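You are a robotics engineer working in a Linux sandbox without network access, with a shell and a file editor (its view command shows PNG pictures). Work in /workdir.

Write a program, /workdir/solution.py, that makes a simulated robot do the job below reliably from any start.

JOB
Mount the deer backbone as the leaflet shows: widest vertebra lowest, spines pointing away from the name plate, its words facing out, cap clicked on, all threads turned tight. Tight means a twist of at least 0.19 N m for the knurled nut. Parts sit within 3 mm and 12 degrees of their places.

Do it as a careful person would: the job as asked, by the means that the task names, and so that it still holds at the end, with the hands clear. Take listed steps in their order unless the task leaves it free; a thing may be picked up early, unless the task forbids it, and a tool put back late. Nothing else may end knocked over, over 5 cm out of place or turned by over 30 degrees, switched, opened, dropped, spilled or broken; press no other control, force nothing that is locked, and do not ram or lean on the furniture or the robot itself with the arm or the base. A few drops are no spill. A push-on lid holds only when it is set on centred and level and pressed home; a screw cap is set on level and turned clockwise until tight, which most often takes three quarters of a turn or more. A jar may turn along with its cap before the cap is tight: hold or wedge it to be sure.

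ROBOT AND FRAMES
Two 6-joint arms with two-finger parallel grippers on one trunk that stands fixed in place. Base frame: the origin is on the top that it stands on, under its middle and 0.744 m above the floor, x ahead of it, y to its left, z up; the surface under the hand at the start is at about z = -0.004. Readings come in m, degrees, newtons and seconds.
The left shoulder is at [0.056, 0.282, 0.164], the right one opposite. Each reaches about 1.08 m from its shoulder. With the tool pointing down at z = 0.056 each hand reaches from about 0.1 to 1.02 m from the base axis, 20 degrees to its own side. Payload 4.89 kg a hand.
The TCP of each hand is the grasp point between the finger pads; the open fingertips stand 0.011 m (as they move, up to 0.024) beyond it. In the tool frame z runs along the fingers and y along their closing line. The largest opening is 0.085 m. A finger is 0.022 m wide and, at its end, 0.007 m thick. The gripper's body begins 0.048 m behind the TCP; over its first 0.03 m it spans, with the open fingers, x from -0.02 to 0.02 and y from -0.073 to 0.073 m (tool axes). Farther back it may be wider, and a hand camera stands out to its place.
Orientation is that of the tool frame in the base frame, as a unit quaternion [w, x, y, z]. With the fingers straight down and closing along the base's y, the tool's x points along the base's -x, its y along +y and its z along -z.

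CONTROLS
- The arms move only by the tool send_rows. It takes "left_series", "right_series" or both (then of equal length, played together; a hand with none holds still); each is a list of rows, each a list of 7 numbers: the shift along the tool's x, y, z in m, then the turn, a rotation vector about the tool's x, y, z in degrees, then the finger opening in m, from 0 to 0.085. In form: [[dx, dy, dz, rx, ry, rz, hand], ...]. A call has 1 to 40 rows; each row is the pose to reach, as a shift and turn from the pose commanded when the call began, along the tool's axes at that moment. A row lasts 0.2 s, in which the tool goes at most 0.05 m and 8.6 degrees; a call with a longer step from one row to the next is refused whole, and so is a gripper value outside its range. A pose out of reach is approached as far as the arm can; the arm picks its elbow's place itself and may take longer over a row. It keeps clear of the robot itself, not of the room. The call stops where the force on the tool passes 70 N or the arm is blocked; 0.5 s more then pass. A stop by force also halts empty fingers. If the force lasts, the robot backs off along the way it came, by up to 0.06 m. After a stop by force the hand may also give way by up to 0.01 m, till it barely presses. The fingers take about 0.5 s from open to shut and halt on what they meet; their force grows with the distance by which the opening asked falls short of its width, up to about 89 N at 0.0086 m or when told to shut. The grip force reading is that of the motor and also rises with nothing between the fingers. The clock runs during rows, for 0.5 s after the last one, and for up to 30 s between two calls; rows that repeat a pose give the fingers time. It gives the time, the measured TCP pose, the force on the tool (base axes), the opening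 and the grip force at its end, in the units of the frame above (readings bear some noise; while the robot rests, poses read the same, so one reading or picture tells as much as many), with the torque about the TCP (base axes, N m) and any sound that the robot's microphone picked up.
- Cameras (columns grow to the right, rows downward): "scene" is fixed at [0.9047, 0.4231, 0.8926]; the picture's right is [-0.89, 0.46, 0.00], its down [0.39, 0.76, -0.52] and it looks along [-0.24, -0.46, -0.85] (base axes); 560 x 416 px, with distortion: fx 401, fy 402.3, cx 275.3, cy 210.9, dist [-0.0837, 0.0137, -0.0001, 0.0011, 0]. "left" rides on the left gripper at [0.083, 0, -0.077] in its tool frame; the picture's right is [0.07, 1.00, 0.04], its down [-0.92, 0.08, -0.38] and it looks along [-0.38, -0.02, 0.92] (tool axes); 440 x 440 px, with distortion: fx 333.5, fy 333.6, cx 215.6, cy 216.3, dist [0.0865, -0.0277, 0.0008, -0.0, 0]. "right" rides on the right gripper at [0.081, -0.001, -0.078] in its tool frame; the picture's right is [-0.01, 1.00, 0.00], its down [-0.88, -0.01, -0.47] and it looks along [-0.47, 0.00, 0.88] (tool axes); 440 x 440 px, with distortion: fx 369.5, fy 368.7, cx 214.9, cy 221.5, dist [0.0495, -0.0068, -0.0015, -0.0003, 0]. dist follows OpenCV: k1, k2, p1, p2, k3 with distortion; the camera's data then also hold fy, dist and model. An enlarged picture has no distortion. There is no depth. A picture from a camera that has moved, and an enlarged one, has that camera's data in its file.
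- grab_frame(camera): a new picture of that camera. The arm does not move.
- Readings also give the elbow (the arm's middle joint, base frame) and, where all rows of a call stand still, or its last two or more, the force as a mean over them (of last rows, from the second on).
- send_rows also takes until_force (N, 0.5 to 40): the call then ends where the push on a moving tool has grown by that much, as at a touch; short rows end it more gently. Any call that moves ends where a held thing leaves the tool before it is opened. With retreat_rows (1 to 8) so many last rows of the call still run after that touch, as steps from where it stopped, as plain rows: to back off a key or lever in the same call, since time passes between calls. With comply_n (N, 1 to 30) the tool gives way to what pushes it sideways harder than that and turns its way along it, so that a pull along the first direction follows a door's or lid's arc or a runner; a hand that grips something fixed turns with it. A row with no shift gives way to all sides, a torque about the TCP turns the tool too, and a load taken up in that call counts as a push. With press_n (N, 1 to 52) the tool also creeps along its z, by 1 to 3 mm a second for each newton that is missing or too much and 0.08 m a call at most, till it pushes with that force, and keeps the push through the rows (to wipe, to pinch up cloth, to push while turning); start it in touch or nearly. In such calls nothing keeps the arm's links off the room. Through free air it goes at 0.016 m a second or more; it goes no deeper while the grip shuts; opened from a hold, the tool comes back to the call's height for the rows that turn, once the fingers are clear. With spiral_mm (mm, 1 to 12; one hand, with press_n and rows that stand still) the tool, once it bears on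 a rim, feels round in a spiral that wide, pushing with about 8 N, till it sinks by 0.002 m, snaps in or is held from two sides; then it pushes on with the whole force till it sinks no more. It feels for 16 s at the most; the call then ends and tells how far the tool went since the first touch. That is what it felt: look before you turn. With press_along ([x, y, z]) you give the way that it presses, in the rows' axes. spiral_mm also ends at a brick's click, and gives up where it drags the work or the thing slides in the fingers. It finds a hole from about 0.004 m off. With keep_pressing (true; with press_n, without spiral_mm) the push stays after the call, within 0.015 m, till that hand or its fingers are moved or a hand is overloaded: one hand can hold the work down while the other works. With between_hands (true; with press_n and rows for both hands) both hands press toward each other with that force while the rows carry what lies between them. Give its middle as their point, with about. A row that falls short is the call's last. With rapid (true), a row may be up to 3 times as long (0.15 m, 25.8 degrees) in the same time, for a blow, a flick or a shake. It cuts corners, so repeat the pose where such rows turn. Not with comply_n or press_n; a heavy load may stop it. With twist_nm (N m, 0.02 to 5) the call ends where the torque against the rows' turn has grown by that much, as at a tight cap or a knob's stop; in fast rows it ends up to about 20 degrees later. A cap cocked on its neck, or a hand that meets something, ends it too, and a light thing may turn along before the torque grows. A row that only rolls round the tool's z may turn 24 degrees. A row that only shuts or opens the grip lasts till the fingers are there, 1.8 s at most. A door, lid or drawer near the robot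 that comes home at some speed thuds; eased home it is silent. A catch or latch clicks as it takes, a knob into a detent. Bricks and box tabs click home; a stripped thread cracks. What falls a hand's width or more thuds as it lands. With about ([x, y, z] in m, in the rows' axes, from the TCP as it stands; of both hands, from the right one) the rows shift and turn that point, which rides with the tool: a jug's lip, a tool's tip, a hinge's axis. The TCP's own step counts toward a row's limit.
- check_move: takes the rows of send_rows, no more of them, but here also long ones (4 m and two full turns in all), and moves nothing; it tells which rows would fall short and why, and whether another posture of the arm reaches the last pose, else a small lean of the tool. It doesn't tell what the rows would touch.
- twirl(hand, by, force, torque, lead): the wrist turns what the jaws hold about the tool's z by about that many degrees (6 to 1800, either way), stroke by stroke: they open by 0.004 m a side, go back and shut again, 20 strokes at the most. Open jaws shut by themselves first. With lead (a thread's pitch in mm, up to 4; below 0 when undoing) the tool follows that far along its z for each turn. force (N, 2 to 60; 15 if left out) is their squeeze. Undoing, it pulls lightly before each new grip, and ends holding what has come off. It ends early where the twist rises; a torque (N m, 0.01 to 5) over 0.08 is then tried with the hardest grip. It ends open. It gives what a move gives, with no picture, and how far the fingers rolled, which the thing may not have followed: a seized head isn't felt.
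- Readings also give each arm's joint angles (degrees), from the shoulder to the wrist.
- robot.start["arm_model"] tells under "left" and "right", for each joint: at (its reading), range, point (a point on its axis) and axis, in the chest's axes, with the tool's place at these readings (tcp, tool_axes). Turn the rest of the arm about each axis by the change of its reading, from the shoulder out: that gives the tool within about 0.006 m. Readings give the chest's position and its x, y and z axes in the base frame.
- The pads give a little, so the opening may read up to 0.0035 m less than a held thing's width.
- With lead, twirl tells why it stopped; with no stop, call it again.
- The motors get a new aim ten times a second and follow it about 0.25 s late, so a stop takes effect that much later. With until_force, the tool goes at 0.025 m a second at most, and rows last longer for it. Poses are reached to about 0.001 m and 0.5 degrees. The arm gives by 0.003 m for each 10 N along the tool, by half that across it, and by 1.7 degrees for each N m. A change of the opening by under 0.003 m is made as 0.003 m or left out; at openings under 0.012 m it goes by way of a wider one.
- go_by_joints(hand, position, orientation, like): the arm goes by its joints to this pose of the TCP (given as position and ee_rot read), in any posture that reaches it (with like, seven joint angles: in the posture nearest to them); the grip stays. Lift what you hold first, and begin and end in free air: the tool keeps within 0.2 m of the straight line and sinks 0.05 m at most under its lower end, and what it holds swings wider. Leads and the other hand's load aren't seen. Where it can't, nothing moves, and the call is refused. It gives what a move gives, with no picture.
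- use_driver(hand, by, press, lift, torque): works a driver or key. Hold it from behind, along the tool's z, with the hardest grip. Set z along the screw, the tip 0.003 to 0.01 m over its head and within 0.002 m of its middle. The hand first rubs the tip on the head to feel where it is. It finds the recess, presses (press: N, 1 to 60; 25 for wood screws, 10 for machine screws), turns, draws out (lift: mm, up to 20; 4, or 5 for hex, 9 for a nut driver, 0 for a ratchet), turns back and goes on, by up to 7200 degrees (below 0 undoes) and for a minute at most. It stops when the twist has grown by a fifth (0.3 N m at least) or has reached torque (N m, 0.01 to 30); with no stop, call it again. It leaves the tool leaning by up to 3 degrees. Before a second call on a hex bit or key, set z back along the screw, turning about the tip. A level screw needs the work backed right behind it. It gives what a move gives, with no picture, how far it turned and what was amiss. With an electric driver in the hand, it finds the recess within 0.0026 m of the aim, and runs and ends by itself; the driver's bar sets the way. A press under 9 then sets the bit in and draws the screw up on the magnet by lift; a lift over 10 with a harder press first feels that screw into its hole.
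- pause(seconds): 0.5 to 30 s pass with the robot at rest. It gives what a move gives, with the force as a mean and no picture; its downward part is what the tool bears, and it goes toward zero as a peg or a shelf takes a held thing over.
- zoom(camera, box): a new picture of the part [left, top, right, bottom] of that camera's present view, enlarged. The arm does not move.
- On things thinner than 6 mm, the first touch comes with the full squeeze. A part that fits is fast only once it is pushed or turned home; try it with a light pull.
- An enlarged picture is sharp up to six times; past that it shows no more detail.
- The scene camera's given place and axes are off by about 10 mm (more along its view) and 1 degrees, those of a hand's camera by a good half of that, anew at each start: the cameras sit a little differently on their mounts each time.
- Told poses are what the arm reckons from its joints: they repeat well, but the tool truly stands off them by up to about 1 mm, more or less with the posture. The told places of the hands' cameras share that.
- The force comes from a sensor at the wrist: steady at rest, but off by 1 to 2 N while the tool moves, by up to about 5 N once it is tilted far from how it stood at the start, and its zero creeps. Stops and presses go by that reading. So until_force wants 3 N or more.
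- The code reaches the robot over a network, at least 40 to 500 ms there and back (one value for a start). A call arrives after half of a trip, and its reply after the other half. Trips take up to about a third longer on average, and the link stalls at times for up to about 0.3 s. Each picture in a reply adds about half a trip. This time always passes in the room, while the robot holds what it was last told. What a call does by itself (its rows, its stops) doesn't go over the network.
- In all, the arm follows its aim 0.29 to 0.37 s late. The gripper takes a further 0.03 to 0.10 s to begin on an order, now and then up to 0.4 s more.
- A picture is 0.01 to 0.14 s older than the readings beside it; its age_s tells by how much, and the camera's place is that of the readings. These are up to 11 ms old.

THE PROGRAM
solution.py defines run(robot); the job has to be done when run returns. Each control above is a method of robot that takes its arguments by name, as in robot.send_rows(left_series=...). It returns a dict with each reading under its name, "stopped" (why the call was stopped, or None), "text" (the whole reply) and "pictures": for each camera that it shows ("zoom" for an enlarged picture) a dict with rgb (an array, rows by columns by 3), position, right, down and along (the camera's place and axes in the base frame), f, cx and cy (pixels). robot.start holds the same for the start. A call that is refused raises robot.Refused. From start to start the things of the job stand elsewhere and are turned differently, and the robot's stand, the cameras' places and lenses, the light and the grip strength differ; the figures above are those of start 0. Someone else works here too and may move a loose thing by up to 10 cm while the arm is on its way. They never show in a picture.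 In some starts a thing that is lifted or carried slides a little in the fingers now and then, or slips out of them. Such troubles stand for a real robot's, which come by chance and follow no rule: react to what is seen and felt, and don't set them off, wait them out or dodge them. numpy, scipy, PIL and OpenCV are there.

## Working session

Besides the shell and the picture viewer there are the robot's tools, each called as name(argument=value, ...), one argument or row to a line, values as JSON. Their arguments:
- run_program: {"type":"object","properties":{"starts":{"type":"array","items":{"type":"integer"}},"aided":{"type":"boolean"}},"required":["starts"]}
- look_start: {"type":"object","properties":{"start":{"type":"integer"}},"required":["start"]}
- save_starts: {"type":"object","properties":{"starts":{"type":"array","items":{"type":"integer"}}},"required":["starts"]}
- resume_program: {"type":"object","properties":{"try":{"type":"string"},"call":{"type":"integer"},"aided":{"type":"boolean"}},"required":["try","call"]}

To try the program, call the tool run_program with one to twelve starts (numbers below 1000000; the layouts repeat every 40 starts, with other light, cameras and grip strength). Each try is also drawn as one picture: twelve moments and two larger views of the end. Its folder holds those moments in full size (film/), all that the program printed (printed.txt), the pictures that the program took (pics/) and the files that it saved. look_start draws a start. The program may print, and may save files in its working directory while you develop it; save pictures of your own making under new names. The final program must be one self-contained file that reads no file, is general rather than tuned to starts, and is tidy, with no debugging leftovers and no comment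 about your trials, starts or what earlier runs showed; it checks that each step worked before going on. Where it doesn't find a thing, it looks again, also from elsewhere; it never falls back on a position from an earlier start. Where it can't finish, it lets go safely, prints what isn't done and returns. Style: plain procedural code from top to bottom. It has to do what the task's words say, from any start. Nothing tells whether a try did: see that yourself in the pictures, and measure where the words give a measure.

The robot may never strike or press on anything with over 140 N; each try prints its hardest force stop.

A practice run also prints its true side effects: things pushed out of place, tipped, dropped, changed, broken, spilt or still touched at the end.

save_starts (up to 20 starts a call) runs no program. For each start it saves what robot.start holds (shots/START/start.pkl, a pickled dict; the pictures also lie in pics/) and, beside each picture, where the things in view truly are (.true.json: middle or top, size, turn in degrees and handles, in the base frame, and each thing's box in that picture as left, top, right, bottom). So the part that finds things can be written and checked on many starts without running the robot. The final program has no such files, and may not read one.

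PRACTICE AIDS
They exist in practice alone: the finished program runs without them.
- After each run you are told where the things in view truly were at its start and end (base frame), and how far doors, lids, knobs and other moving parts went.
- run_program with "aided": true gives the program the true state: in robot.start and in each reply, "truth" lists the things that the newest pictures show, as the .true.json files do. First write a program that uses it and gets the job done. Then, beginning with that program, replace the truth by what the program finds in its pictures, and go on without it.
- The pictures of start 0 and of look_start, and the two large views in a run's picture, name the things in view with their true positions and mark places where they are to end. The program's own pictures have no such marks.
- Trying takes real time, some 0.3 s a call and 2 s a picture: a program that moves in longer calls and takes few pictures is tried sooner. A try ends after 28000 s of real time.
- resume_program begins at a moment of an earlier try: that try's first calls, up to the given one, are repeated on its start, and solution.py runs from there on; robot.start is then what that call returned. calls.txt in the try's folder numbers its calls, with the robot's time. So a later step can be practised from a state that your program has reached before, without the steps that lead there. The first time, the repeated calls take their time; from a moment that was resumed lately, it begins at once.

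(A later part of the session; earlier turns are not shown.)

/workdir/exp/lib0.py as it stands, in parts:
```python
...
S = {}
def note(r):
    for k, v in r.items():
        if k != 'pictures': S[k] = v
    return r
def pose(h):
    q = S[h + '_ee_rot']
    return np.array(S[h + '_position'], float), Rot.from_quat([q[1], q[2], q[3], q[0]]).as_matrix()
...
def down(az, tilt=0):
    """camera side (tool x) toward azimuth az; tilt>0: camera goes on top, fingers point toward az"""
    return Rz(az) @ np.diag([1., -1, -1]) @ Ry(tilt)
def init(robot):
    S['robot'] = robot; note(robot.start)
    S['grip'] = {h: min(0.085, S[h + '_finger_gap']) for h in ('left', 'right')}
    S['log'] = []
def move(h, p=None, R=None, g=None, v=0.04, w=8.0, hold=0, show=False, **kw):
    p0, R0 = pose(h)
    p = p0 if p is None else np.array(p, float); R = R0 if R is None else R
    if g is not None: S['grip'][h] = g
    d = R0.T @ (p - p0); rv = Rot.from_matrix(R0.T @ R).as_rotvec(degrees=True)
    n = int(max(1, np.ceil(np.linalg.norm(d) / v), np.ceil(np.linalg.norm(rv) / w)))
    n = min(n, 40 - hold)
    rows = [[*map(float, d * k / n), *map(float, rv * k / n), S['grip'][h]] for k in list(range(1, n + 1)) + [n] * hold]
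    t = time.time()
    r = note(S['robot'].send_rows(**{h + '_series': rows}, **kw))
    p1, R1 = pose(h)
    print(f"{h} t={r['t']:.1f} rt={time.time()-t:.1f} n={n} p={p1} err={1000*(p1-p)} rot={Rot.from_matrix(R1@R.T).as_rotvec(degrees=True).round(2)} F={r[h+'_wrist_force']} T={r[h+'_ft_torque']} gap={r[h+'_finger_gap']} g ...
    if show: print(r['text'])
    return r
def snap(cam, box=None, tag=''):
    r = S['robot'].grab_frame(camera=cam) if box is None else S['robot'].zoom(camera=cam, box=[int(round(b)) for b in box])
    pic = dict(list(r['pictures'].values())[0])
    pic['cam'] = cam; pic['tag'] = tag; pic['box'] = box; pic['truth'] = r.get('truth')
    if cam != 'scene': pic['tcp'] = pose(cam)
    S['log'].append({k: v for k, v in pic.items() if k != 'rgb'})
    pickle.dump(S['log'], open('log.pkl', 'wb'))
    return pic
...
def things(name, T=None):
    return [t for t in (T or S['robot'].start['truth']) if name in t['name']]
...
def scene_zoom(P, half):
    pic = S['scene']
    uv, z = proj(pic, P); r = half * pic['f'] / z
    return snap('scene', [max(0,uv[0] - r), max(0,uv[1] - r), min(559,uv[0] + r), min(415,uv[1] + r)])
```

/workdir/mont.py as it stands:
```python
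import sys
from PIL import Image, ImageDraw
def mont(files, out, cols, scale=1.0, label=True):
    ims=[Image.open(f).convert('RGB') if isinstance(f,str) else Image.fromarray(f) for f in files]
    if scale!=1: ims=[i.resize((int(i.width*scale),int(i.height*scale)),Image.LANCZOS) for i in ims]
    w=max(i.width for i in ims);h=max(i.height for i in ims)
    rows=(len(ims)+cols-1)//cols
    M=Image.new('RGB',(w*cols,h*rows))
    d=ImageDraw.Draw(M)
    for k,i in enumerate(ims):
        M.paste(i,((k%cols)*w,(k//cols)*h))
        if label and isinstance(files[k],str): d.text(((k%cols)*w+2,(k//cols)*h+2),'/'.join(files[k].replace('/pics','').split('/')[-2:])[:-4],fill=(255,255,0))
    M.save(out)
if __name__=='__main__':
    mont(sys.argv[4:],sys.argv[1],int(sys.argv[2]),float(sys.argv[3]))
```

```bash
cd /workdir; cut -c1-250 runs/003*/printed.txt | head -30; ls runs/003*/pics | grep png | tr '\n' ' '; F=($(ls runs/003*/pics/*.png | tail -n +4)); python3 mont.py tmp/a.png 3 1.15 ${F[@]:0:8}; python3 mont.py tmp/b.png 2 1.3 ${F[@]:8:4};  python3 mont.py tmp/c.png 3 1.15 ${F[@]:12:9}
```

```text
left t=1.5 rt=1.3 n=4 p=[0.4498 0.3499 0.3501] err=[-0.2 -0.1  0.1] rot=[-0.34 -0.11  0.11] F=[-0.4, -0.4, 0.1] T=[0.06, -0.06, 0.0] gap=0.0853 gf=0.1 stop=None pics=[] []
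t: 1.5
left_position: [0.4498, 0.3499, 0.3501]
left_ee_rot: [0.001, -0.001, 1.0, -0.003]
left_wrist_force: [-0.4, -0.4, 0.1]
left_ft_torque: [0.06, -0.06, 0.0]
left_finger_gap: 0.0853
left_grip_force: 0.1
left_joint angles: [-9.8, -16.4, 0.0, 103.4, 87.1, 89.6, -9.7]
left_elbow: [-0.0569, 0.393, 0.5721]
right_position: [0.5185, -0.2124, 0.3415]
right_ee_rot: [0.0, 0.0, 1.0, 0.001]
right_wrist_force: [-0.2, 0.2, 0.0]
right_ft_torque: [-0.03, -0.03, 0.0]
right_finger_gap: 0.0853
right_grip_force: 0.1
right_joint angles: [8.9, -0.9, 0.0, 91.7, 90.7, 89.9, 8.9]
right_elbow: [0.052, -0.4141, 0.5891]
left joints allow a turn about the tool's z of: [160.0, -180.0]
chest position: [-0.0002, -0.0, 0.1641]
chest axes: [[1.0, 0.0001, 0.0], [-0.0001, 1.0, 0.0], [0.0, 0.0, 1.0]]
right t=3.4 rt=1.5 n=6 p=[ 0.5522 -0.2514  0.1336] err=[ 0.2037 -0.4     0.0136] rot=[-0.11  0.07  0.02] F=[-0.2, 0.7, 1.1] T=[-0.11, -0.1, 0.06] gap=0.0853 gf=0.0 stop=None pics=[] []
right t=6.3 rt=2.3 n=10 p=[ 0.5233 -0.2888  0.1337] err=[-0.3938  0.4486  0.1136] rot=[-0.05 -0.11 -0.03] F=[0.2, 0.1, 0.1] T=[-0.01, -0.01, 0.0] gap=0.0853 gf=0.1 stop=None pics=[] []
right t=8.6 rt=1.6 n=7 p=[ 0.494  -0.1915  0.1231] err=[ 0.3712 -0.5896  0.1636] rot=[ 0.29  0.2  -0.13] F=[-0.5, 0.0, 0.8] T=[0.05, -0.03, 0.02] gap=0.0853 gf=0.1 stop=None pics=[] []
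right t=11.8 rt=2.4 n=12 p=[ 0.4521 -0.2693  0.123 ] err=[0.1896 0.0712 0.0636] rot=[-0.12 -0.25  0.17] F=[0.9, -0.1, -0.9] T=[0.07, 0.08, 0.01] gap=0.0853 gf=0.1 stop=None pics=[] []
right t=15.1 rt=2.5 n=12 p=[ 0.5301 -0.3108  0.1228] err=[-0.2712  0.2896 -0.1364] rot=[ 0.11 -0.08 -0.04] F=[1.2, 0.2, -0.5] T=[0.01, 0.14, 0.06] gap=0.0853 gf=0.0 stop=None pics=[] []
right t=18.7 rt=2.7 n=14 p=[ 0.501  -0.2498  0.3501] err=[1.  0.2 0.1] rot=[-0.34  0.11  0.  ] F=[-0.3, 0.0, 0.2] T=[0.0, -0.04, -0.02] gap=0.0853 gf=0.0 stop=None pics=[] []
right t=21.5 rt=2.3 n=6 p=[ 0.5331 -0.0481  0.3267] err=[0.0564 0.1653 1.1173] rot=[ 0.11  0.15 -0.15] F=[-0.5, 0.5, 1.3] T=[-0.07, -0.14, 0.04] gap=0.0853 gf=0.1 stop=None pics=[] []
right t=24.6 rt=2.2 n=7 p=[ 0.456  -0.0681  0.3255] err=[ 0.516  -0.4969 -0.3363] rot=[-0.1   0.08  0.22] F=[1.4, -1.1, -1.4] T=[0.19, 0.11, 0.07] gap=0.0853 gf=0.1 stop=None pics=[] []
right t=27.9 rt=2.3 n=12 p=[ 0.5029 -0.0962  0.3253] err=[-0.7031  0.316  -0.5363] rot=[ 0.34 -0.02 -0.21] F=[0.5, -0.3, -0.4] T=[0.06, 0.05, 0.03] gap=0.0853 gf=0.0 stop=None pics=[] []
000_left.png 000_right.png 000_scene.png 003_zoom.png 006_zoom.png 008_zoom.png 011_zoom.png 013_zoom.png 017_zoom.png 020_zoom.png 022_zoom.png 023_zoom.png 027_zoom.png 029_right.png 032_zoom.png 034_zoom.png 037_zoom.png 039_zoom.png 042_zoom.png 044_zoom.png 047_zoom.png 049_zoom.png 052_zoom.png 054_zoom.png 
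```

View /workdir/tmp/a.png

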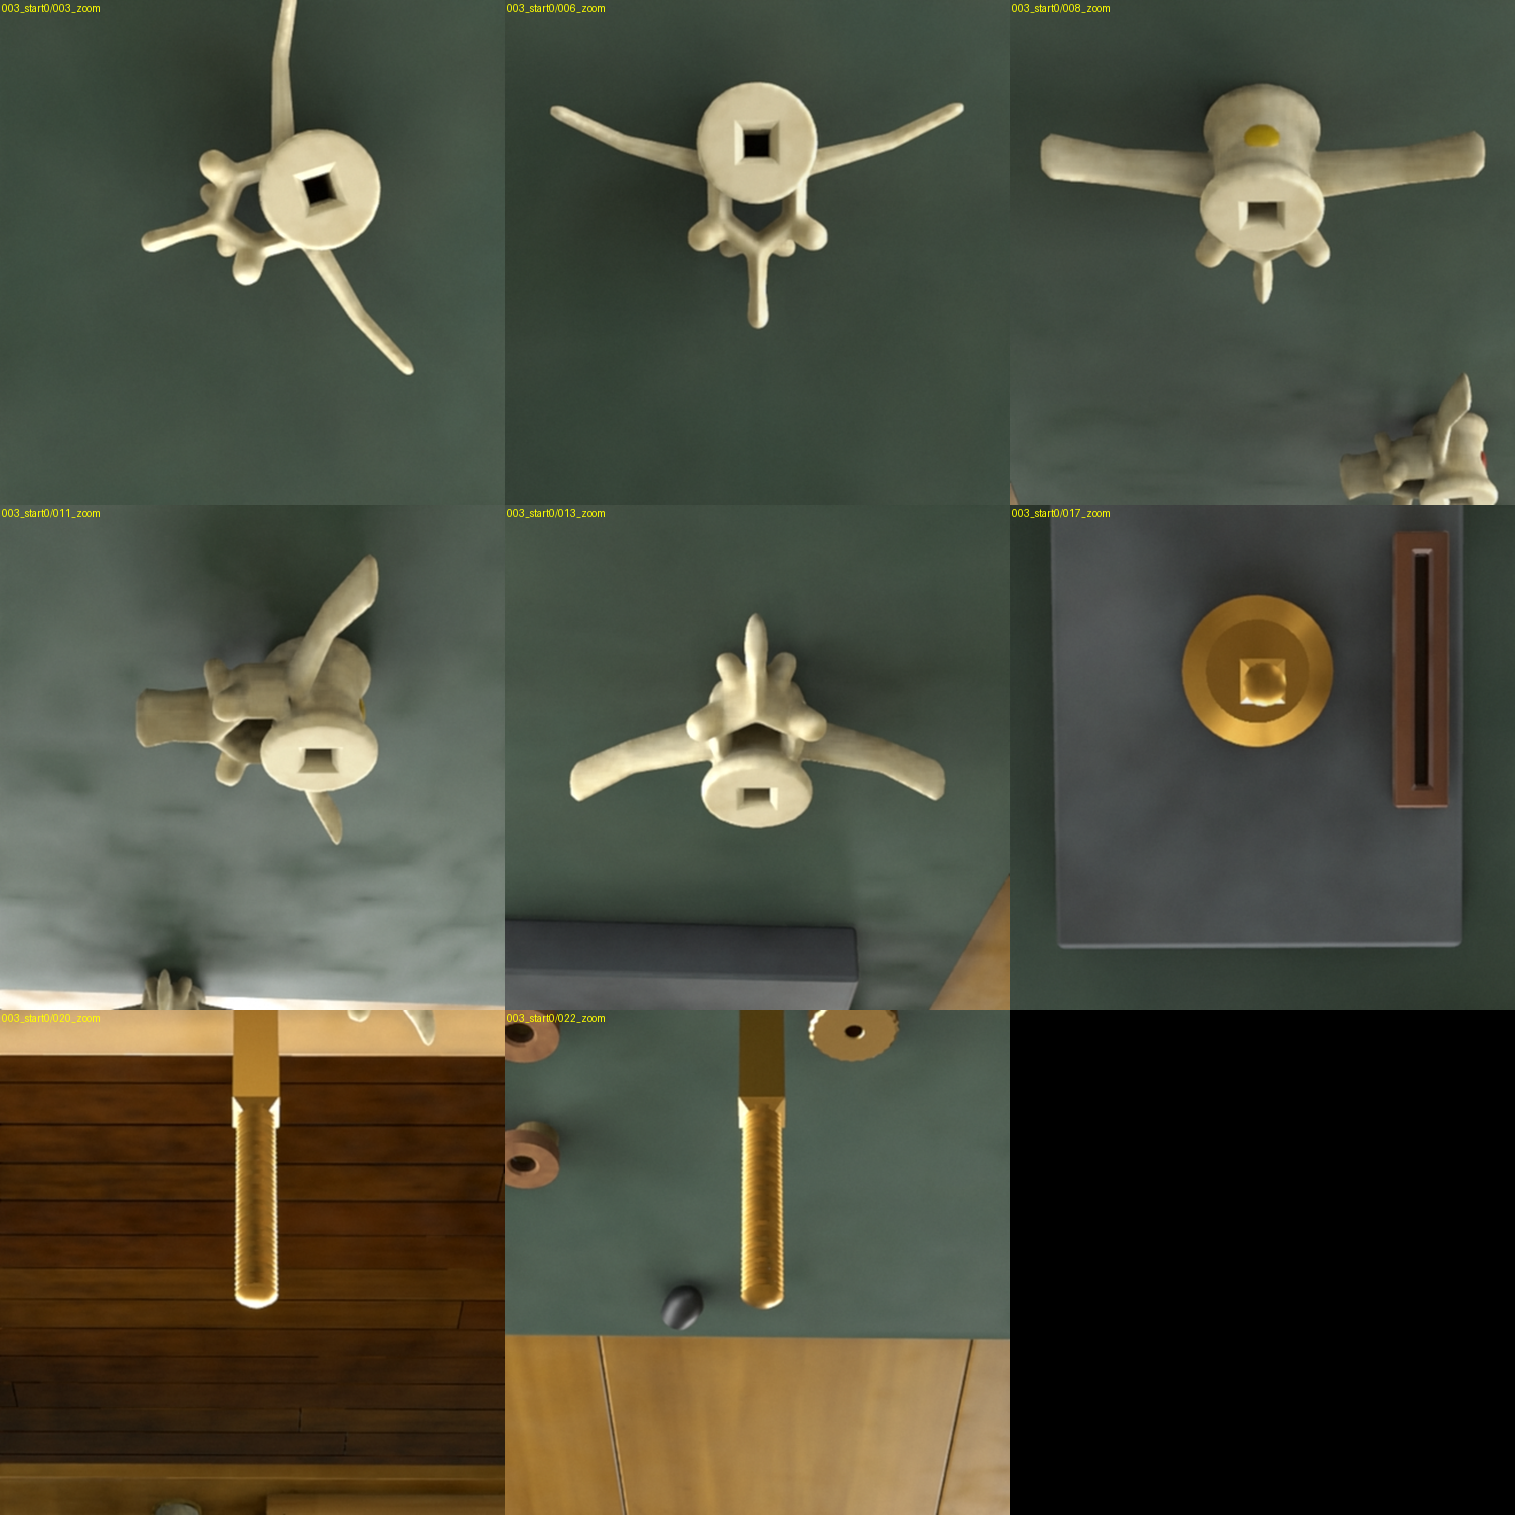

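View /workdir/tmp/b.png

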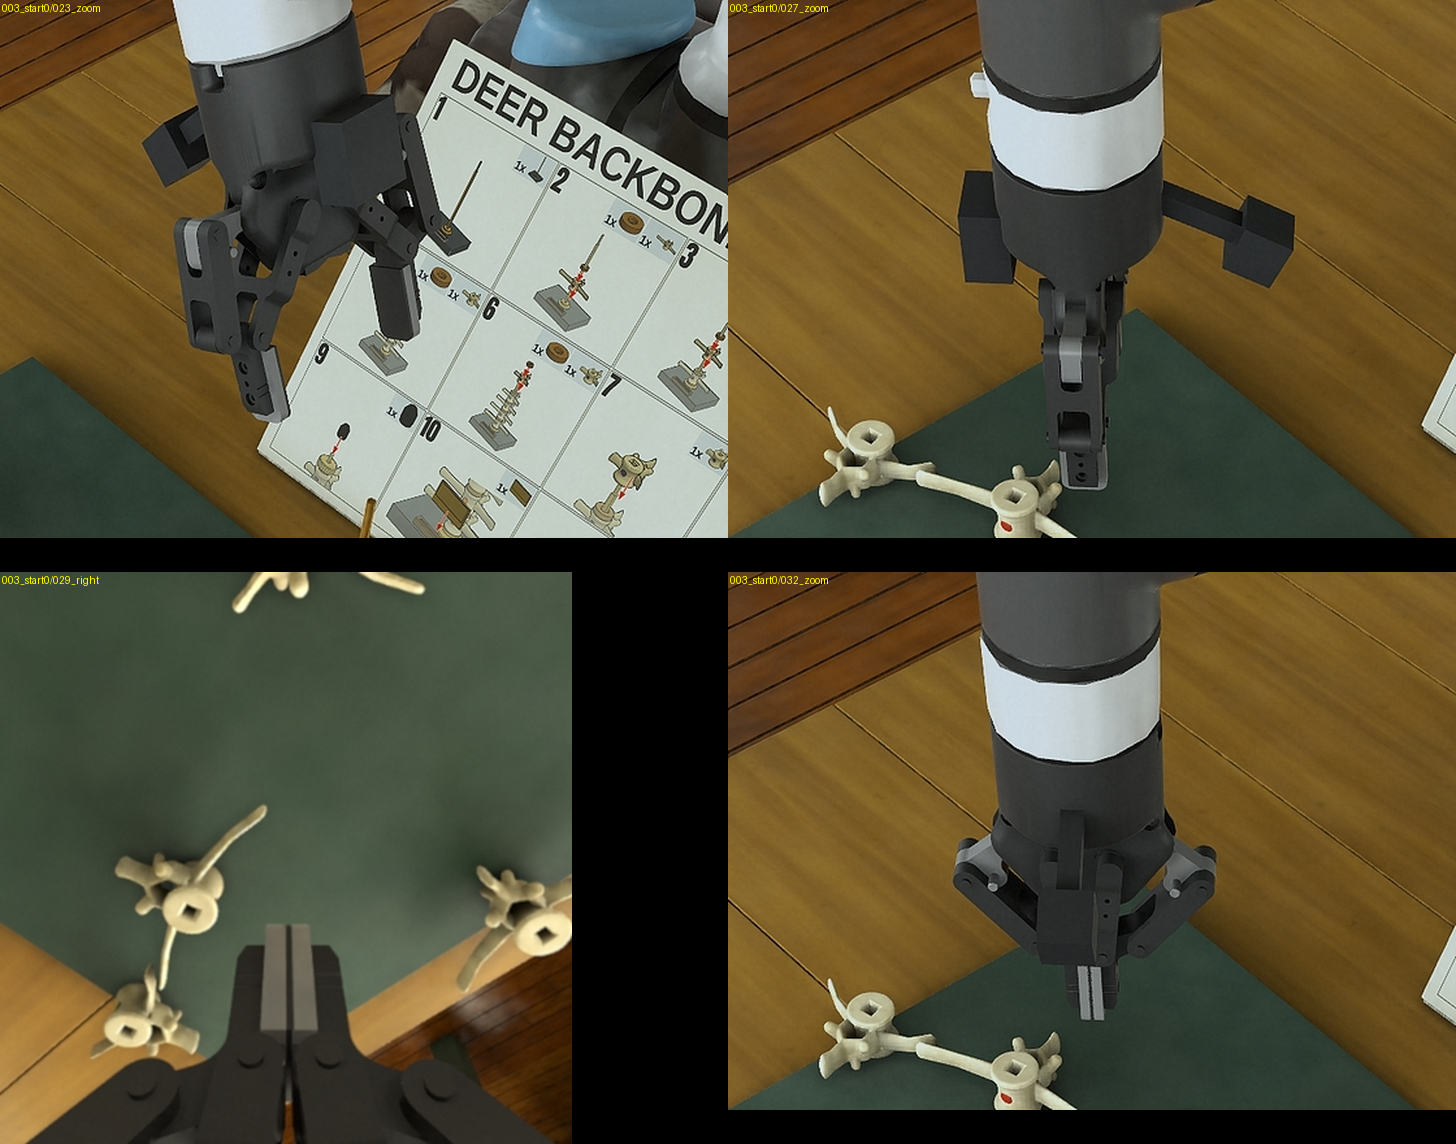

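View /workdir/tmp/c.png

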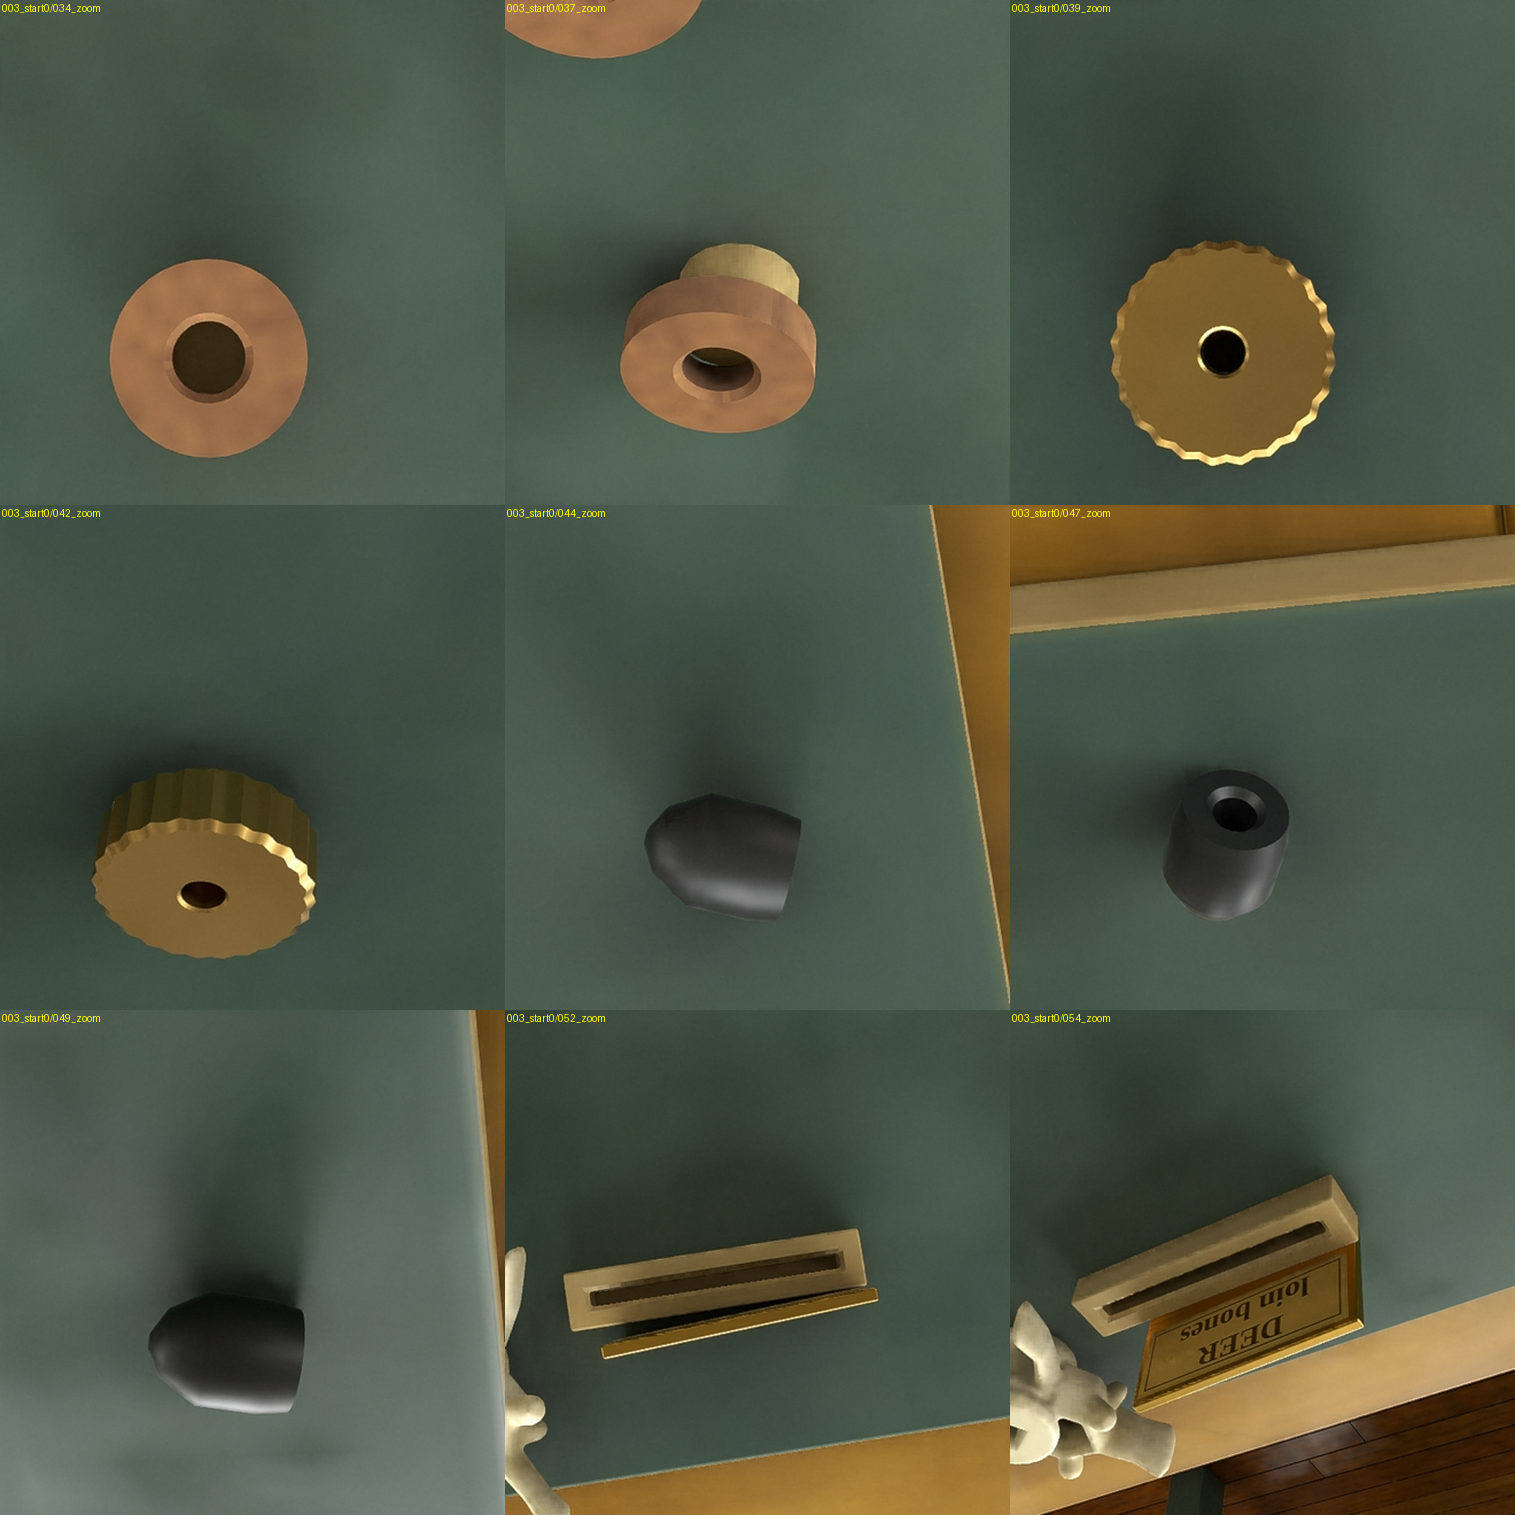

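```bash
cd /workdir; python3 - <<'EOF'
s=open('exp/lib0.py').read()
s=s.replace("    S['log'] = []\n","    S['log'] = []; S['cmd'] = {h: pose(h) for h in ('left','right')}\n")
s=s.replace("    p0, R0 = pose(h)\n    p = p0","    p0, R0 = S['cmd'][h]\n    p = p0")
s=s.replace("    p1, R1 = pose(h)\n","    p1, R1 = pose(h)\n    S['cmd'][h] = (p, R) if not r['stopped'] and 'press_n' not in kw and 'comply_n' not in kw else (p1, R1)\n")
s=s.replace("err={1000*(p1-p)}","err={(1000*(p1-p)).round(1)}").replace(" pics={list(r.get('pictures',{}))}","").replace(" rt={time.time()-t:.1f} n={n}","")
s+='''
def unit(a): return np.array([np.cos(np.radians(a)), np.sin(np.radians(a)), 0])
def wrap(a): return (a + 180) % 360 - 180
def truth(name=None):
    T = S['robot'].grab_frame(camera='scene')['truth']
    return things(name, T) if name else T
def azof(h):
    x = -S['cmd'][h][1][:, 1]
    return (np.degrees(np.arctan2(x[1], x[0])) - 90) % 360
def go(h, p, az, tilt=0, **kw):
    a0 = azof(h); az = az % 360; p0 = S['cmd'][h][0]
    if abs(az - a0) > 170: move(h, (p0 + np.array(p)) / 2, down((a0 + az) / 2, tilt))
    return move(h, p, down(az, tilt), **kw)
def up(z): return np.array([0, 0, z])
def at(p, z): return np.array([p[0], p[1], z])
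'''
open('exp/lib0.py','w').write(s)
EOF
cat > exp/e2.py <<'EOF'
def run(robot):
    init(robot); S['scene'] = robot.start['pictures']['scene']
    V = things('vertebra'); D = things('cork'); st = things('stand')[0]
    z0 = st['foot_top_z'][0]
    move('left', [0.45, 0.35, 0.35], down(180))
    for i in range(3):
        note(robot.pause(seconds=0.5)); print(pose('left')[0])
    for d in (0.0003,0.0006,0.0009,0.0012,0.0009,0.0006,0.0003,0):
        move('left', [0.45+d, 0.35+d, 0.35], down(180))
    for k in range(6):
        h = 'right'
        st = truth('stand')[0]; top = at(st['centre'], st['foot_top_z'][1]); print(st)
        v = V[k]; sp = v['yaw'] + 90; tsp = st['yaw'] + 90
        c = np.array(v['centre']); L = v['size'][1]
        s = min((90, -90), key=lambda s: max(abs(wrap(sp + s - 180)), abs(wrap(tsp + s - 180))))
        go(h, at(c, 0.33), sp + s, g=L + 0.016)
        move(h, at(c, z0 + 0.024))
        move(h, g=L - 0.004, hold=1)
        if k == 0: snap(h); scene_zoom(c, 0.08)
        move(h, at(c, 0.33))
        tp = top + unit(tsp) * (L / 2 - 0.013)
        go(h, at(tp, 0.33), tsp + s)
        move(h, tp + up(0.024 + 0.005))
        if k == 0: snap(h); scene_zoom(top, 0.06)
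        move(h, tp + up(0.024 - 0.015), until_force=5)
        move(h, tp + up(0.024 - 0.045), until_force=5)
        if k == 0: snap(h); scene_zoom(top, 0.06)
        if k == 0: move(h, tp + up(0.024 - 0.08), until_force=4); scene_zoom(top, 0.06); move(h, pose(h)[0] + up(0.004))
        move(h, g=L + 0.016, hold=2)
        move(h, at(tp, 0.33))
        go(h, [0.5, -0.35, 0.33], 180)
        print([(t['centre'], t['yaw'], t['tilt'], t['foot_top_z']) for t in truth('vertebra')])
        if k == 5: break
        h = 'left'
        c = np.array(D[k]['centre'])
        go(h, at(c, 0.33), 180, g=0.04)
        move(h, at(c, z0 + 0.027))
        move(h, g=0.022, hold=1)
        if k == 0: snap(h); scene_zoom(c, 0.05)
        move(h, at(c, 0.33))
        move(h, at(top, 0.33))
        move(h, top + up(0.024))
        if k == 0: snap(h); scene_zoom(top, 0.05)
        move(h, top + up(-0.025), until_force=5)
        if k == 0: move(h, top + up(-0.06), until_force=4); move(h, pose(h)[0] + up(0.004))
        move(h, g=0.04, hold=2)
        move(h, at(top, 0.33))
        move(h, [0.5, 0.25, 0.33])
    scene_zoom(top - up(0.12), 0.14); scene_zoom(top, 0.04)
EOF
cat exp/lib0.py exp/e2.py > solution.py
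```

```text
(no output)
```

run_program(
  starts=[0],
  aided=true,
)

```text
start 0: the program ran to its end; ended at 239 s after 157 calls; force stops 0; side effects: none; picture: runs/004_start0/film.png
truly, at the start (base frame, m): slate specimen stand middle [0.494, -0.058, 0.131], turned -166.0 degrees; loin vertebra middle [0.609, -0.375, 0.019], turned 121.0 degrees; cork disc middle [0.585, 0.167, 0.015], turned 105.0 degrees; loin vertebra middle [0.707, -0.226, 0.019], turned 108.0 degrees; cork disc middle [0.57, 0.23, 0.015], turned 111.0 degrees; loin vertebra middle [0.512, -0.251, 0.018], turned -163.0 degrees; cork disc middle [0.558, 0.292, 0.015], turned 118.0 degrees; loin vertebra middle [0.687, -0.443, 0.018], turned -63.0 degrees; cork disc middle [0.518, 0.152, 0.015], turned 113.0 degrees; loin vertebra middle [0.647, 0.023, 0.017], turned -45.0 degrees; cork disc middle [0.509, 0.216, 0.015], turned -83.0 degrees; loin vertebra middle [0.393, 0.023, 0.017], turned 158.0 degrees; name plate middle [0.619, 0.08, 0.02], turned -74.0 degrees; knurled nut middle [0.417, 0.126, 0.012], turned -91.0 degrees; acorn cap middle [0.436, 0.294, 0.012], turned 168.0 degrees; backbone project board middle [0.532, -0.071, 0.005], turned 103.0 degrees
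truly, at the end (base frame, m): slate specimen stand middle [0.494, -0.059, 0.131], turned -166.0 degrees; loin vertebra middle [0.497, -0.073, 0.051], turned -168.0 degrees; cork disc middle [0.495, -0.06, 0.068], turned 87.0 degrees; loin vertebra middle [0.498, -0.073, 0.085], turned -167.0 degrees; loin vertebra middle [0.498, -0.074, 0.119], turned -167.0 degrees; loin vertebra middle [0.499, -0.074, 0.152], turned -164.0 degrees; cork disc middle [0.495, -0.06, 0.168], turned 114.0 degrees; loin vertebra middle [0.499, -0.075, 0.184], turned -166.0 degrees; cork disc middle [0.494, -0.059, 0.199], turned -79.0 degrees; loin vertebra middle [0.498, -0.075, 0.215], turned -166.0 degrees; name plate middle [0.619, 0.08, 0.02], turned -74.0 degrees; knurled nut middle [0.417, 0.126, 0.012], turned -91.0 degrees; acorn cap middle [0.436, 0.294, 0.012], turned 168.0 degrees; backbone leaflet middle [0.224, -0.165, 0.128], turned 105.0 degrees; backbone project board middle [0.532, -0.071, 0.005], turned 103.0 degrees
e specimen stand', 'centre': [0.494, -0.059, 0.131], 'size': [0.147, 0.108, 0.252], 'yaw': -166.0, 'tilt': 0, 'foot_top_z': [0.005, 0.256]}
right t=221.1 p=[0.3932 0.0235 0.3306] err=[0.2 0.5 0.6] rot=[ 0.25  0.07 -0.26] F=[0.3, -0.8, 0.4] T=[0.12, 0.03, 0.0] gap=0.0756 gf=0.1 stop=None []
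right t=223.4 p=[0.3924 0.0236 0.0296] err=[-0.6  0.6  0.6] rot=[ 0.02  0.11 -0.15] F=[-0.3, -0.7, 0.3] T=[0.09, -0.06, 0.01] gap=0.0756 gf=0.1 stop=None []
right t=224.7 p=[0.3923 0.0236 0.0301] err=[-0.7  0.6  1.1] rot=[ 0.13  0.09 -0.15] F=[0.0, -0.6, 1.9] T=[0.07, 0.02, 0.0] gap=0.0598 gf=18.4 stop=None []
right t=227.0 p=[0.3933 0.0226 0.3307] err=[ 0.3 -0.4  0.7] rot=[ 0.13  0.09 -0.15] F=[0.3, -0.4, -0.1] T=[0.04, 0.05, 0.0] gap=0.0598 gf=17.8 stop=None []
right t=228.7 p=[ 0.4988 -0.0756  0.3309] err=[ 0.7 -0.1  0.9] rot=[0.34 0.04 0.01] F=[-0.4, 0.1, -0.2] T=[-0.04, -0.07, 0.0] gap=0.0598 gf=18.1 stop=None []
right t=229.8 p=[ 0.4988 -0.0756  0.285 ] err=[ 0.7 -0.1 -0. ] rot=[ 0.11  0.01 -0.11] F=[0.7, -0.2, -0.2] T=[0.02, 0.09, 0.01] gap=0.0598 gf=18.1 stop=None []
right t=231.1 p=[ 0.4988 -0.0754  0.2791] err=[ 0.7  0.1 14.1] rot=[ 0.24 -0.09 -0.11] F=[-0.8, -1.1, -0.2] T=[0.12, -0.05, 0.01] gap=0.0598 gf=18.2 stop=stopped in row 1 (right hand): the force on the tool changed by as much as was asked; the commanded pose now lies on the row's line, as far along as the tool got ["stopped in row 1 (right hand)the force on the tool changed by as much as was asked; the commanded pose now lies on the row's line, as far along as the tool got"]
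right t=233.6 p=[ 0.4977 -0.0754  0.2357] err=[-0.4  0.1  0.7] rot=[-0.01  0.11 -0.11] F=[-0.3, -1.1, 0.5] T=[0.15, -0.04, 0.01] gap=0.0598 gf=18.2 stop=None []
right t=235.1 p=[ 0.4977 -0.0754  0.2357] err=[-0.4  0.1  0.7] rot=[0. 0. 0.] F=[-0.3, -0.8, 0.4] T=[0.1, -0.04, 0.01] gap=0.0763 gf=0.1 stop=None []
right t=236.5 p=[ 0.4976 -0.0757  0.3306] err=[-0.5 -0.2  0.6] rot=[ 0.    0.   -0.11] F=[0.4, 0.1, 0.1] T=[-0.03, 0.05, 0.01] gap=0.0767 gf=0.0 stop=None []
right t=238.6 p=[ 0.4988 -0.3504  0.3306] err=[-1.2 -0.4  0.6] rot=[ 0.11  0.23 -0.23] F=[0.5, 0.2, 0.4] T=[-0.06, 0.08, 0.0] gap=0.0763 gf=0.0 stop=None []
[([0.497, -0.073, 0.051], -168.0, 0, [0.036, 0.065]), ([0.498, -0.073, 0.085], -167.0, 0, [0.071, 0.1]), ([0.498, -0.074, 0.119], -167.0, 0, [0.105, 0.133]), ([0.499, -0.074, 0.152], -164.0, 0, [0.139, 0.165]), ([0.499, -0.075, 0.184], -166.0, 0, [0.171, 0.196]), ([0.498, -0.075, 0.215], -166.0, 0, [0.202, 0.227])]
```

```bash
cd /workdir; D=$(ls -d runs/* | tail -1); cut -c1-260 $D/printed.txt | head -56; F=($(ls $D/pics/*.png | tail -n +4 | grep -v scene)); python3 mont.py tmp/a.png 4 0.8 ${F[@]}
```

```text
left t=1.5 p=[0.4498 0.3498 0.35  ] err=[-0.2 -0.2  0. ] rot=[-0.34 -0.11  0.11] F=[-0.4, -0.3, -0.2] T=[0.04, -0.05, 0.0] gap=0.0853 gf=0.1 stop=None []
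[0.4499 0.3497 0.3499]
[0.4499 0.3497 0.3499]
[0.4499 0.3497 0.3499]
left t=5.6 p=[0.4502 0.3509 0.3499] err=[-0.1  0.6 -0.1] rot=[-0.23  0.    0.11] F=[-0.2, -0.6, -0.4] T=[0.08, -0.04, 0.01] gap=0.0853 gf=0.1 stop=None []
left t=6.6 p=[0.4502 0.3509 0.3499] err=[-0.4  0.3 -0.1] rot=[-0.23  0.    0.11] F=[-0.3, -0.5, -0.3] T=[0.07, -0.05, 0.01] gap=0.0853 gf=0.1 stop=None []
left t=7.5 p=[0.4502 0.3509 0.3499] err=[-0.7  0.  -0.1] rot=[-0.23  0.    0.11] F=[0.0, -0.4, -0.2] T=[0.06, -0.01, 0.01] gap=0.0853 gf=0.0 stop=None []
left t=8.4 p=[0.4507 0.3515 0.3498] err=[-0.5  0.3 -0.2] rot=[-0.23  0.    0.11] F=[-0.7, -0.2, -0.4] T=[0.03, -0.11, 0.0] gap=0.0853 gf=0.1 stop=None []
left t=9.3 p=[0.4507 0.3515 0.3498] err=[-0.2  0.6 -0.2] rot=[-0.23  0.    0.11] F=[-0.7, -0.3, 0.0] T=[0.03, -0.1, -0.01] gap=0.0853 gf=0.0 stop=None []
left t=10.3 p=[0.4503 0.3507 0.3498] err=[-0.3  0.1 -0.2] rot=[-0.23  0.    0.11] F=[-0.4, -0.3, 0.0] T=[0.03, -0.05, -0.01] gap=0.0853 gf=0.1 stop=None []
left t=11.2 p=[0.4504 0.3507 0.3498] err=[ 0.1  0.4 -0.2] rot=[-0.23  0.    0.11] F=[-0.4, -0.3, 0.3] T=[0.03, -0.05, 0.0] gap=0.0853 gf=0.0 stop=None []
left t=12.1 p=[0.4497 0.3498 0.3496] err=[-0.3 -0.2 -0.4] rot=[-0.23  0.    0.11] F=[-0.7, -0.2, 0.3] T=[0.02, -0.1, -0.01] gap=0.0853 gf=0.1 stop=None []
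{'name': 'slate specimen stand', 'centre': [0.494, -0.058, 0.131], 'size': [0.147, 0.108, 0.252], 'yaw': -166.0, 'tilt': 0, 'foot_top_z': [0.005, 0.256]}
right t=14.5 p=[ 0.6093 -0.3756  0.33  ] err=[ 0.3 -0.6  0. ] rot=[ 0.26 -0.01  0.08] F=[-0.2, 0.3, 0.8] T=[-0.04, -0.02, 0.02] gap=0.0713 gf=0.0 stop=None []
right t=16.8 p=[ 0.6097 -0.3756  0.0293] err=[ 0.7 -0.6  0.3] rot=[0.16 0.04 0.18] F=[-0.9, -0.2, 0.1] T=[0.03, -0.12, 0.0] gap=0.0713 gf=0.0 stop=None []
right t=18.1 p=[ 0.6097 -0.3756  0.0297] err=[ 0.7 -0.6  0.7] rot=[ 0.1  -0.06  0.18] F=[0.1, -0.5, 1.4] T=[0.07, 0.01, 0.0] gap=0.0547 gf=21.4 stop=None []
right t=20.7 p=[ 0.6086 -0.3752  0.3302] err=[-0.4 -0.2  0.2] rot=[ 0.1  -0.06  0.18] F=[-0.3, -0.5, -0.8] T=[0.06, -0.02, 0.0] gap=0.0547 gf=21.5 stop=None []
right t=23.4 p=[ 0.4975 -0.0716  0.3301] err=[-0.   0.5  0.1] rot=[-0.1  -0.13  0.14] F=[-0.6, -0.7, 0.2] T=[0.11, -0.08, 0.01] gap=0.0547 gf=20.9 stop=None []
right t=24.5 p=[ 0.4978 -0.072   0.2845] err=[ 0.3  0.1 -0.5] rot=[ 0.01 -0.11 -0.11] F=[0.1, 0.2, 0.5] T=[-0.02, 0.03, 0.01] gap=0.0547 gf=21.2 stop=None []
right t=26.3 p=[ 0.4978 -0.0717  0.2654] err=[0.3 0.4 0.4] rot=[ 0.03 -0.23 -0.11] F=[-0.1, 0.0, 0.4] T=[0.02, -0.01, 0.01] gap=0.0547 gf=21.1 stop=None []
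right t=28.2 p=[ 0.4975 -0.0719  0.2348] err=[-0.   0.2 -0.2] rot=[ 0.01 -0.11  0.01] F=[-0.6, 0.2, 0.5] T=[-0.01, -0.08, 0.0] gap=0.0547 gf=21.1 stop=None []
right t=30.5 p=[ 0.4976 -0.072   0.2082] err=[0.1 0.1 8.2] rot=[ 0.01 -0.11  0.01] F=[-0.7, -0.2, 2.0] T=[0.04, -0.06, 0.03] gap=0.0547 gf=21.6 stop=stopped in row 1 (right hand): the force on the tool changed by as much as was asked; the commanded pose now li
right t=31.6 p=[ 0.4977 -0.0719  0.2123] err=[0.1 0.1 0.1] rot=[ 0.01 -0.11 -0.11] F=[-0.7, -0.2, 0.2] T=[0.02, -0.1, 0.01] gap=0.0547 gf=21.7 stop=None []
right t=33.1 p=[ 0.4977 -0.0719  0.2123] err=[0.1 0.1 0.1] rot=[ 0.01 -0.11 -0.11] F=[-0.5, -0.4, 0.4] T=[0.05, -0.06, 0.0] gap=0.0716 gf=0.0 stop=None ['heardthud']
right t=34.4 p=[ 0.4976 -0.0717  0.3308] err=[0.1 0.4 0.8] rot=[ 0.01 -0.11 -0.11] F=[-0.2, 0.0, 0.1] T=[0.0, -0.03, 0.0] gap=0.0716 gf=0.2 stop=None []
right t=36.5 p=[ 0.4998 -0.3508  0.3304] err=[-0.2 -0.8  0.4] rot=[-0.23  0.11  0.23] F=[0.0, 0.2, 0.5] T=[-0.04, 0.0, 0.0] gap=0.0716 gf=0.1 stop=None []
[([0.497, -0.072, 0.051], -168.0, 0, [0.036, 0.066]), ([0.707, -0.226, 0.019], 108.0, 0, [0.005, 0.033]), ([0.512, -0.251, 0.018], -163.0, 0, [0.005, 0.032]), ([0.687, -0.443, 0.018], -63.0, 0, [0.005, 0.031]), ([0.647, 0.023, 0.017], -45.0, 0, [0.005, 0.03]),
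left t=38.7 p=[0.5856 0.1665 0.3303] err=[ 0.6 -0.5  0.3] rot=[-0.23  0.11  0.11] F=[-0.5, 0.4, 0.1] T=[-0.05, -0.06, 0.0] gap=0.0403 gf=0.2 stop=None []
left t=41.0 p=[0.5853 0.1658 0.0327] err=[ 0.3 -1.2  0.7] rot=[-0.23  0.    0.11] F=[-0.5, -0.4, 0.1] T=[0.06, -0.08, 0.01] gap=0.0403 gf=0.2 stop=None []
left t=42.5 p=[0.5856 0.1659 0.0328] err=[ 0.6 -1.1  0.8] rot=[-0.23  0.    0.11] F=[-0.5, -0.6, 0.3] T=[0.08, -0.07, 0.0] gap=0.0241 gf=22.6 stop=None []
left t=45.1 p=[0.5851 0.1669 0.3303] err=[ 0.1 -0.1  0.3] rot=[-0.34 -0.11  0.11] F=[-0.4, -0.2, 0.0] T=[0.03, -0.06, -0.02] gap=0.0241 gf=23.5 stop=None []
left t=47.2 p=[ 0.4945 -0.059   0.3315] err=[ 0.5 -1.   1.5] rot=[-0.11  0.    0.11] F=[-0.9, 0.1, 0.3] T=[-0.03, -0.12, 0.0] gap=0.0241 gf=23.9 stop=None []
left t=48.3 p=[ 0.4948 -0.0588  0.2813] err=[ 0.8 -0.8  1.3] rot=[-0.23  0.11  0.11] F=[-0.6, -0.1, 0.6] T=[0.01, -0.09, 0.0] gap=0.0241 gf=23.9 stop=None []
left t=51.0 p=[ 0.4947 -0.0584  0.2449] err=[ 0.7 -0.4 13.9] rot=[-0.11  0.11  0.11] F=[-0.5, 0.2, 0.7] T=[-0.01, -0.1, 0.0] gap=0.0241 gf=23.9 stop=stopped in row 2 (left hand): the force on the tool changed by as much as was asked; the commanded pose now lie
left t=53.6 p=[ 0.4941 -0.058   0.2084] err=[ 0.1  0.  12.4] rot=[-0.11 -0.    0.  ] F=[-0.5, -0.2, 1.5] T=[0.03, -0.06, 0.01] gap=0.0241 gf=23.3 stop=stopped in row 2 (left hand): the force on the tool changed by as much as was asked; the commanded pose now l
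left t=54.5 p=[ 0.4941 -0.058   0.2126] err=[0.  0.  0.2] rot=[ 0.   -0.11  0.  ] F=[-0.6, -0.2, -0.2] T=[0.04, -0.08, -0.01] gap=0.0241 gf=23.7 stop=None []
left t=56.0 p=[ 0.4941 -0.058   0.2126] err=[0.  0.  0.2] rot=[0. 0. 0.] F=[-0.5, -0.3, -0.2] T=[0.05, -0.07, 0.0] gap=0.04 gf=0.0 stop=None []
left t=57.3 p=[ 0.4941 -0.0579  0.3298] err=[ 0.1  0.1 -0.2] rot=[ 0.   -0.11  0.  ] F=[-0.6, -0.5, 0.3] T=[0.09, -0.08, -0.02] gap=0.04 gf=0.0 stop=None []
left t=59.6 p=[0.4997 0.25   0.3299] err=[-0.3  0.  -0.1] rot=[-0.23 -0.23  0.  ] F=[-0.5, -0.8, 0.1] T=[0.13, -0.07, 0.0] gap=0.04 gf=0.1 stop=None []
{'name': 'slate specimen stand', 'centre': [0.494, -0.059, 0.131], 'size': [0.147, 0.108, 0.252], 'yaw': -166.0, 'tilt': 0, 'foot_top_z': [0.005, 0.256]}
right t=62.4 p=[ 0.7067 -0.225   0.3298] err=[-0.3  1.  -0.2] rot=[-0.09  0.07  0.23] F=[-0.4, -1.1, 0.2] T=[0.14, -0.06, 0.01] gap=0.0716 gf=0.0 stop=None []
right t=64.7 p=[ 0.706  -0.2256  0.0288] err=[-1.   0.4 -0.2] rot=[-0.09  0.07  0.39] F=[0.6, 0.1, 0.6] T=[-0.01, 0.09, 0.01] gap=0.0716 gf=0.1 stop=None []
right t=66.0 p=[ 0.7061 -0.2256  0.0293] err=[-0.9  0.4  0.3] rot=[0.   0.   0.39] F=[0.3, 0.1, 2.1] T=[0.02, -0.03, 0.02] gap=0.0562 gf=18.8 stop=None []
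right t=68.4 p=[ 0.7067 -0.225   0.3305] err=[-0.3  1.   0.5] rot=[0.   0.   0.39] F=[-0.5, -0.4, -0.3] T=[0.06, -0.07, -0.01] gap=0.0562 gf=18.7 stop=None []
right t=71.3 p=[ 0.4967 -0.0738  0.3304] err=[-0.9 -0.2  0.4] rot=[-0.1  -0.13  0.36] F=[0.5, 0.2, -0.1] T=[-0.03, 0.06, 0.0] gap=0.0562 gf=18.3 stop=None []
right t=72.4 p=[ 0.4968 -0.0735  0.2848] err=[-0.8  0.1 -0.2] rot=[-0.11 -0.01  0.36] F=[-0.2, -0.1, 0.7] T=[0.0, -0.03, 0.01] gap=0.0562 gf=18.3 stop=None []
right t=73.9 p=[ 0.4968 -0.0735  0.2656] err=[-0.8  0.1  0.6] rot=[-0.11 -0.01  0.36] F=[-0.4, -1.1, 1.1] T=[0.17, -0.06, 0.02] gap=0.0562 gf=18.7 stop=None []
right t=75.8 p=[ 0.4967 -0.0732  0.2348] err=[-0.9  0.4 -0.2] rot=[-0.11 -0.01  0.25] F=[-0.4, -0.1, 0.6] T=[0.02, -0.06, 0.0] gap=0.0562 gf=18.6 stop=None []
right t=77.4 p=[ 0.4967 -0.0732  0.2347] err=[-0.9  0.4 -0.3] rot=[-0.11 -0.01  0.25] F=[-0.4, -0.1, 0.7] T=[0.02, -0.05, 0.01] gap=0.0727 gf=0.0 stop=None ['heardthud']
right t=78.7 p=[ 0.4963 -0.0732  0.3301] err=[-1.3  0.4  0.1] rot=[-0.1  -0.13  0.25] F=[-0.7, -0.2, 0.4] T=[0.02, -0.1, 0.0] gap=0.0727 gf=0.0 stop=None []
right t=80.8 p=[ 0.5    -0.3499  0.3308] err=[0.  0.1 0.8] rot=[0.   0.23 0.46] F=[0.7, 0.0, 0.8] T=[-0.01, 0.1, 0.01] gap=0.0727 gf=0.2 stop=None []
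[([0.497, -0.073, 0.051], -168.0, 0, [0.036, 0.066]), ([0.497, -0.073, 0.086], -167.0, 0, [0.071, 0.1]), ([0.512, -0.251, 0.018], -163.0, 0, [0.005, 0.032]), ([0.687, -0.443, 0.018], -63.0, 0, [0.005, 0.031]), ([0.647, 0.023, 0.017], -45.0, 0, [0.005, 0.03]), 
left t=82.0 p=[0.5703 0.2297 0.3301] err=[ 0.3 -0.3  0.1] rot=[-0.23  0.11  0.11] F=[-1.1, 0.2, 0.1] T=[-0.03, -0.16, -0.01] gap=0.04 gf=0.1 stop=None []
left t=84.3 p=[0.5704 0.2297 0.0319] err=[ 0.4 -0.3 -0.1] rot=[-0.23  0.    0.11] F=[-0.8, -0.1, 0.2] T=[0.02, -0.11, 0.01] gap=0.04 gf=0.0 stop=None []
left t=85.7 p=[0.5705 0.2296 0.0326] err=[ 0.5 -0.4  0.6] rot=[ 0.23 -0.23  0.11] F=[-0.9, 0.4, 0.3] T=[-0.06, -0.12, 0.0] gap=0.0245 gf=12.7 stop=None []
left t=88.0 p=[0.5695 0.23   0.3304] err=[-0.5  0.   0.4] rot=[ 0.23 -0.34  0.11] F=[-0.6, -0.3, -0.4] T=[0.04, -0.09, -0.01] gap=0.0245 gf=12.9 stop=None []
```

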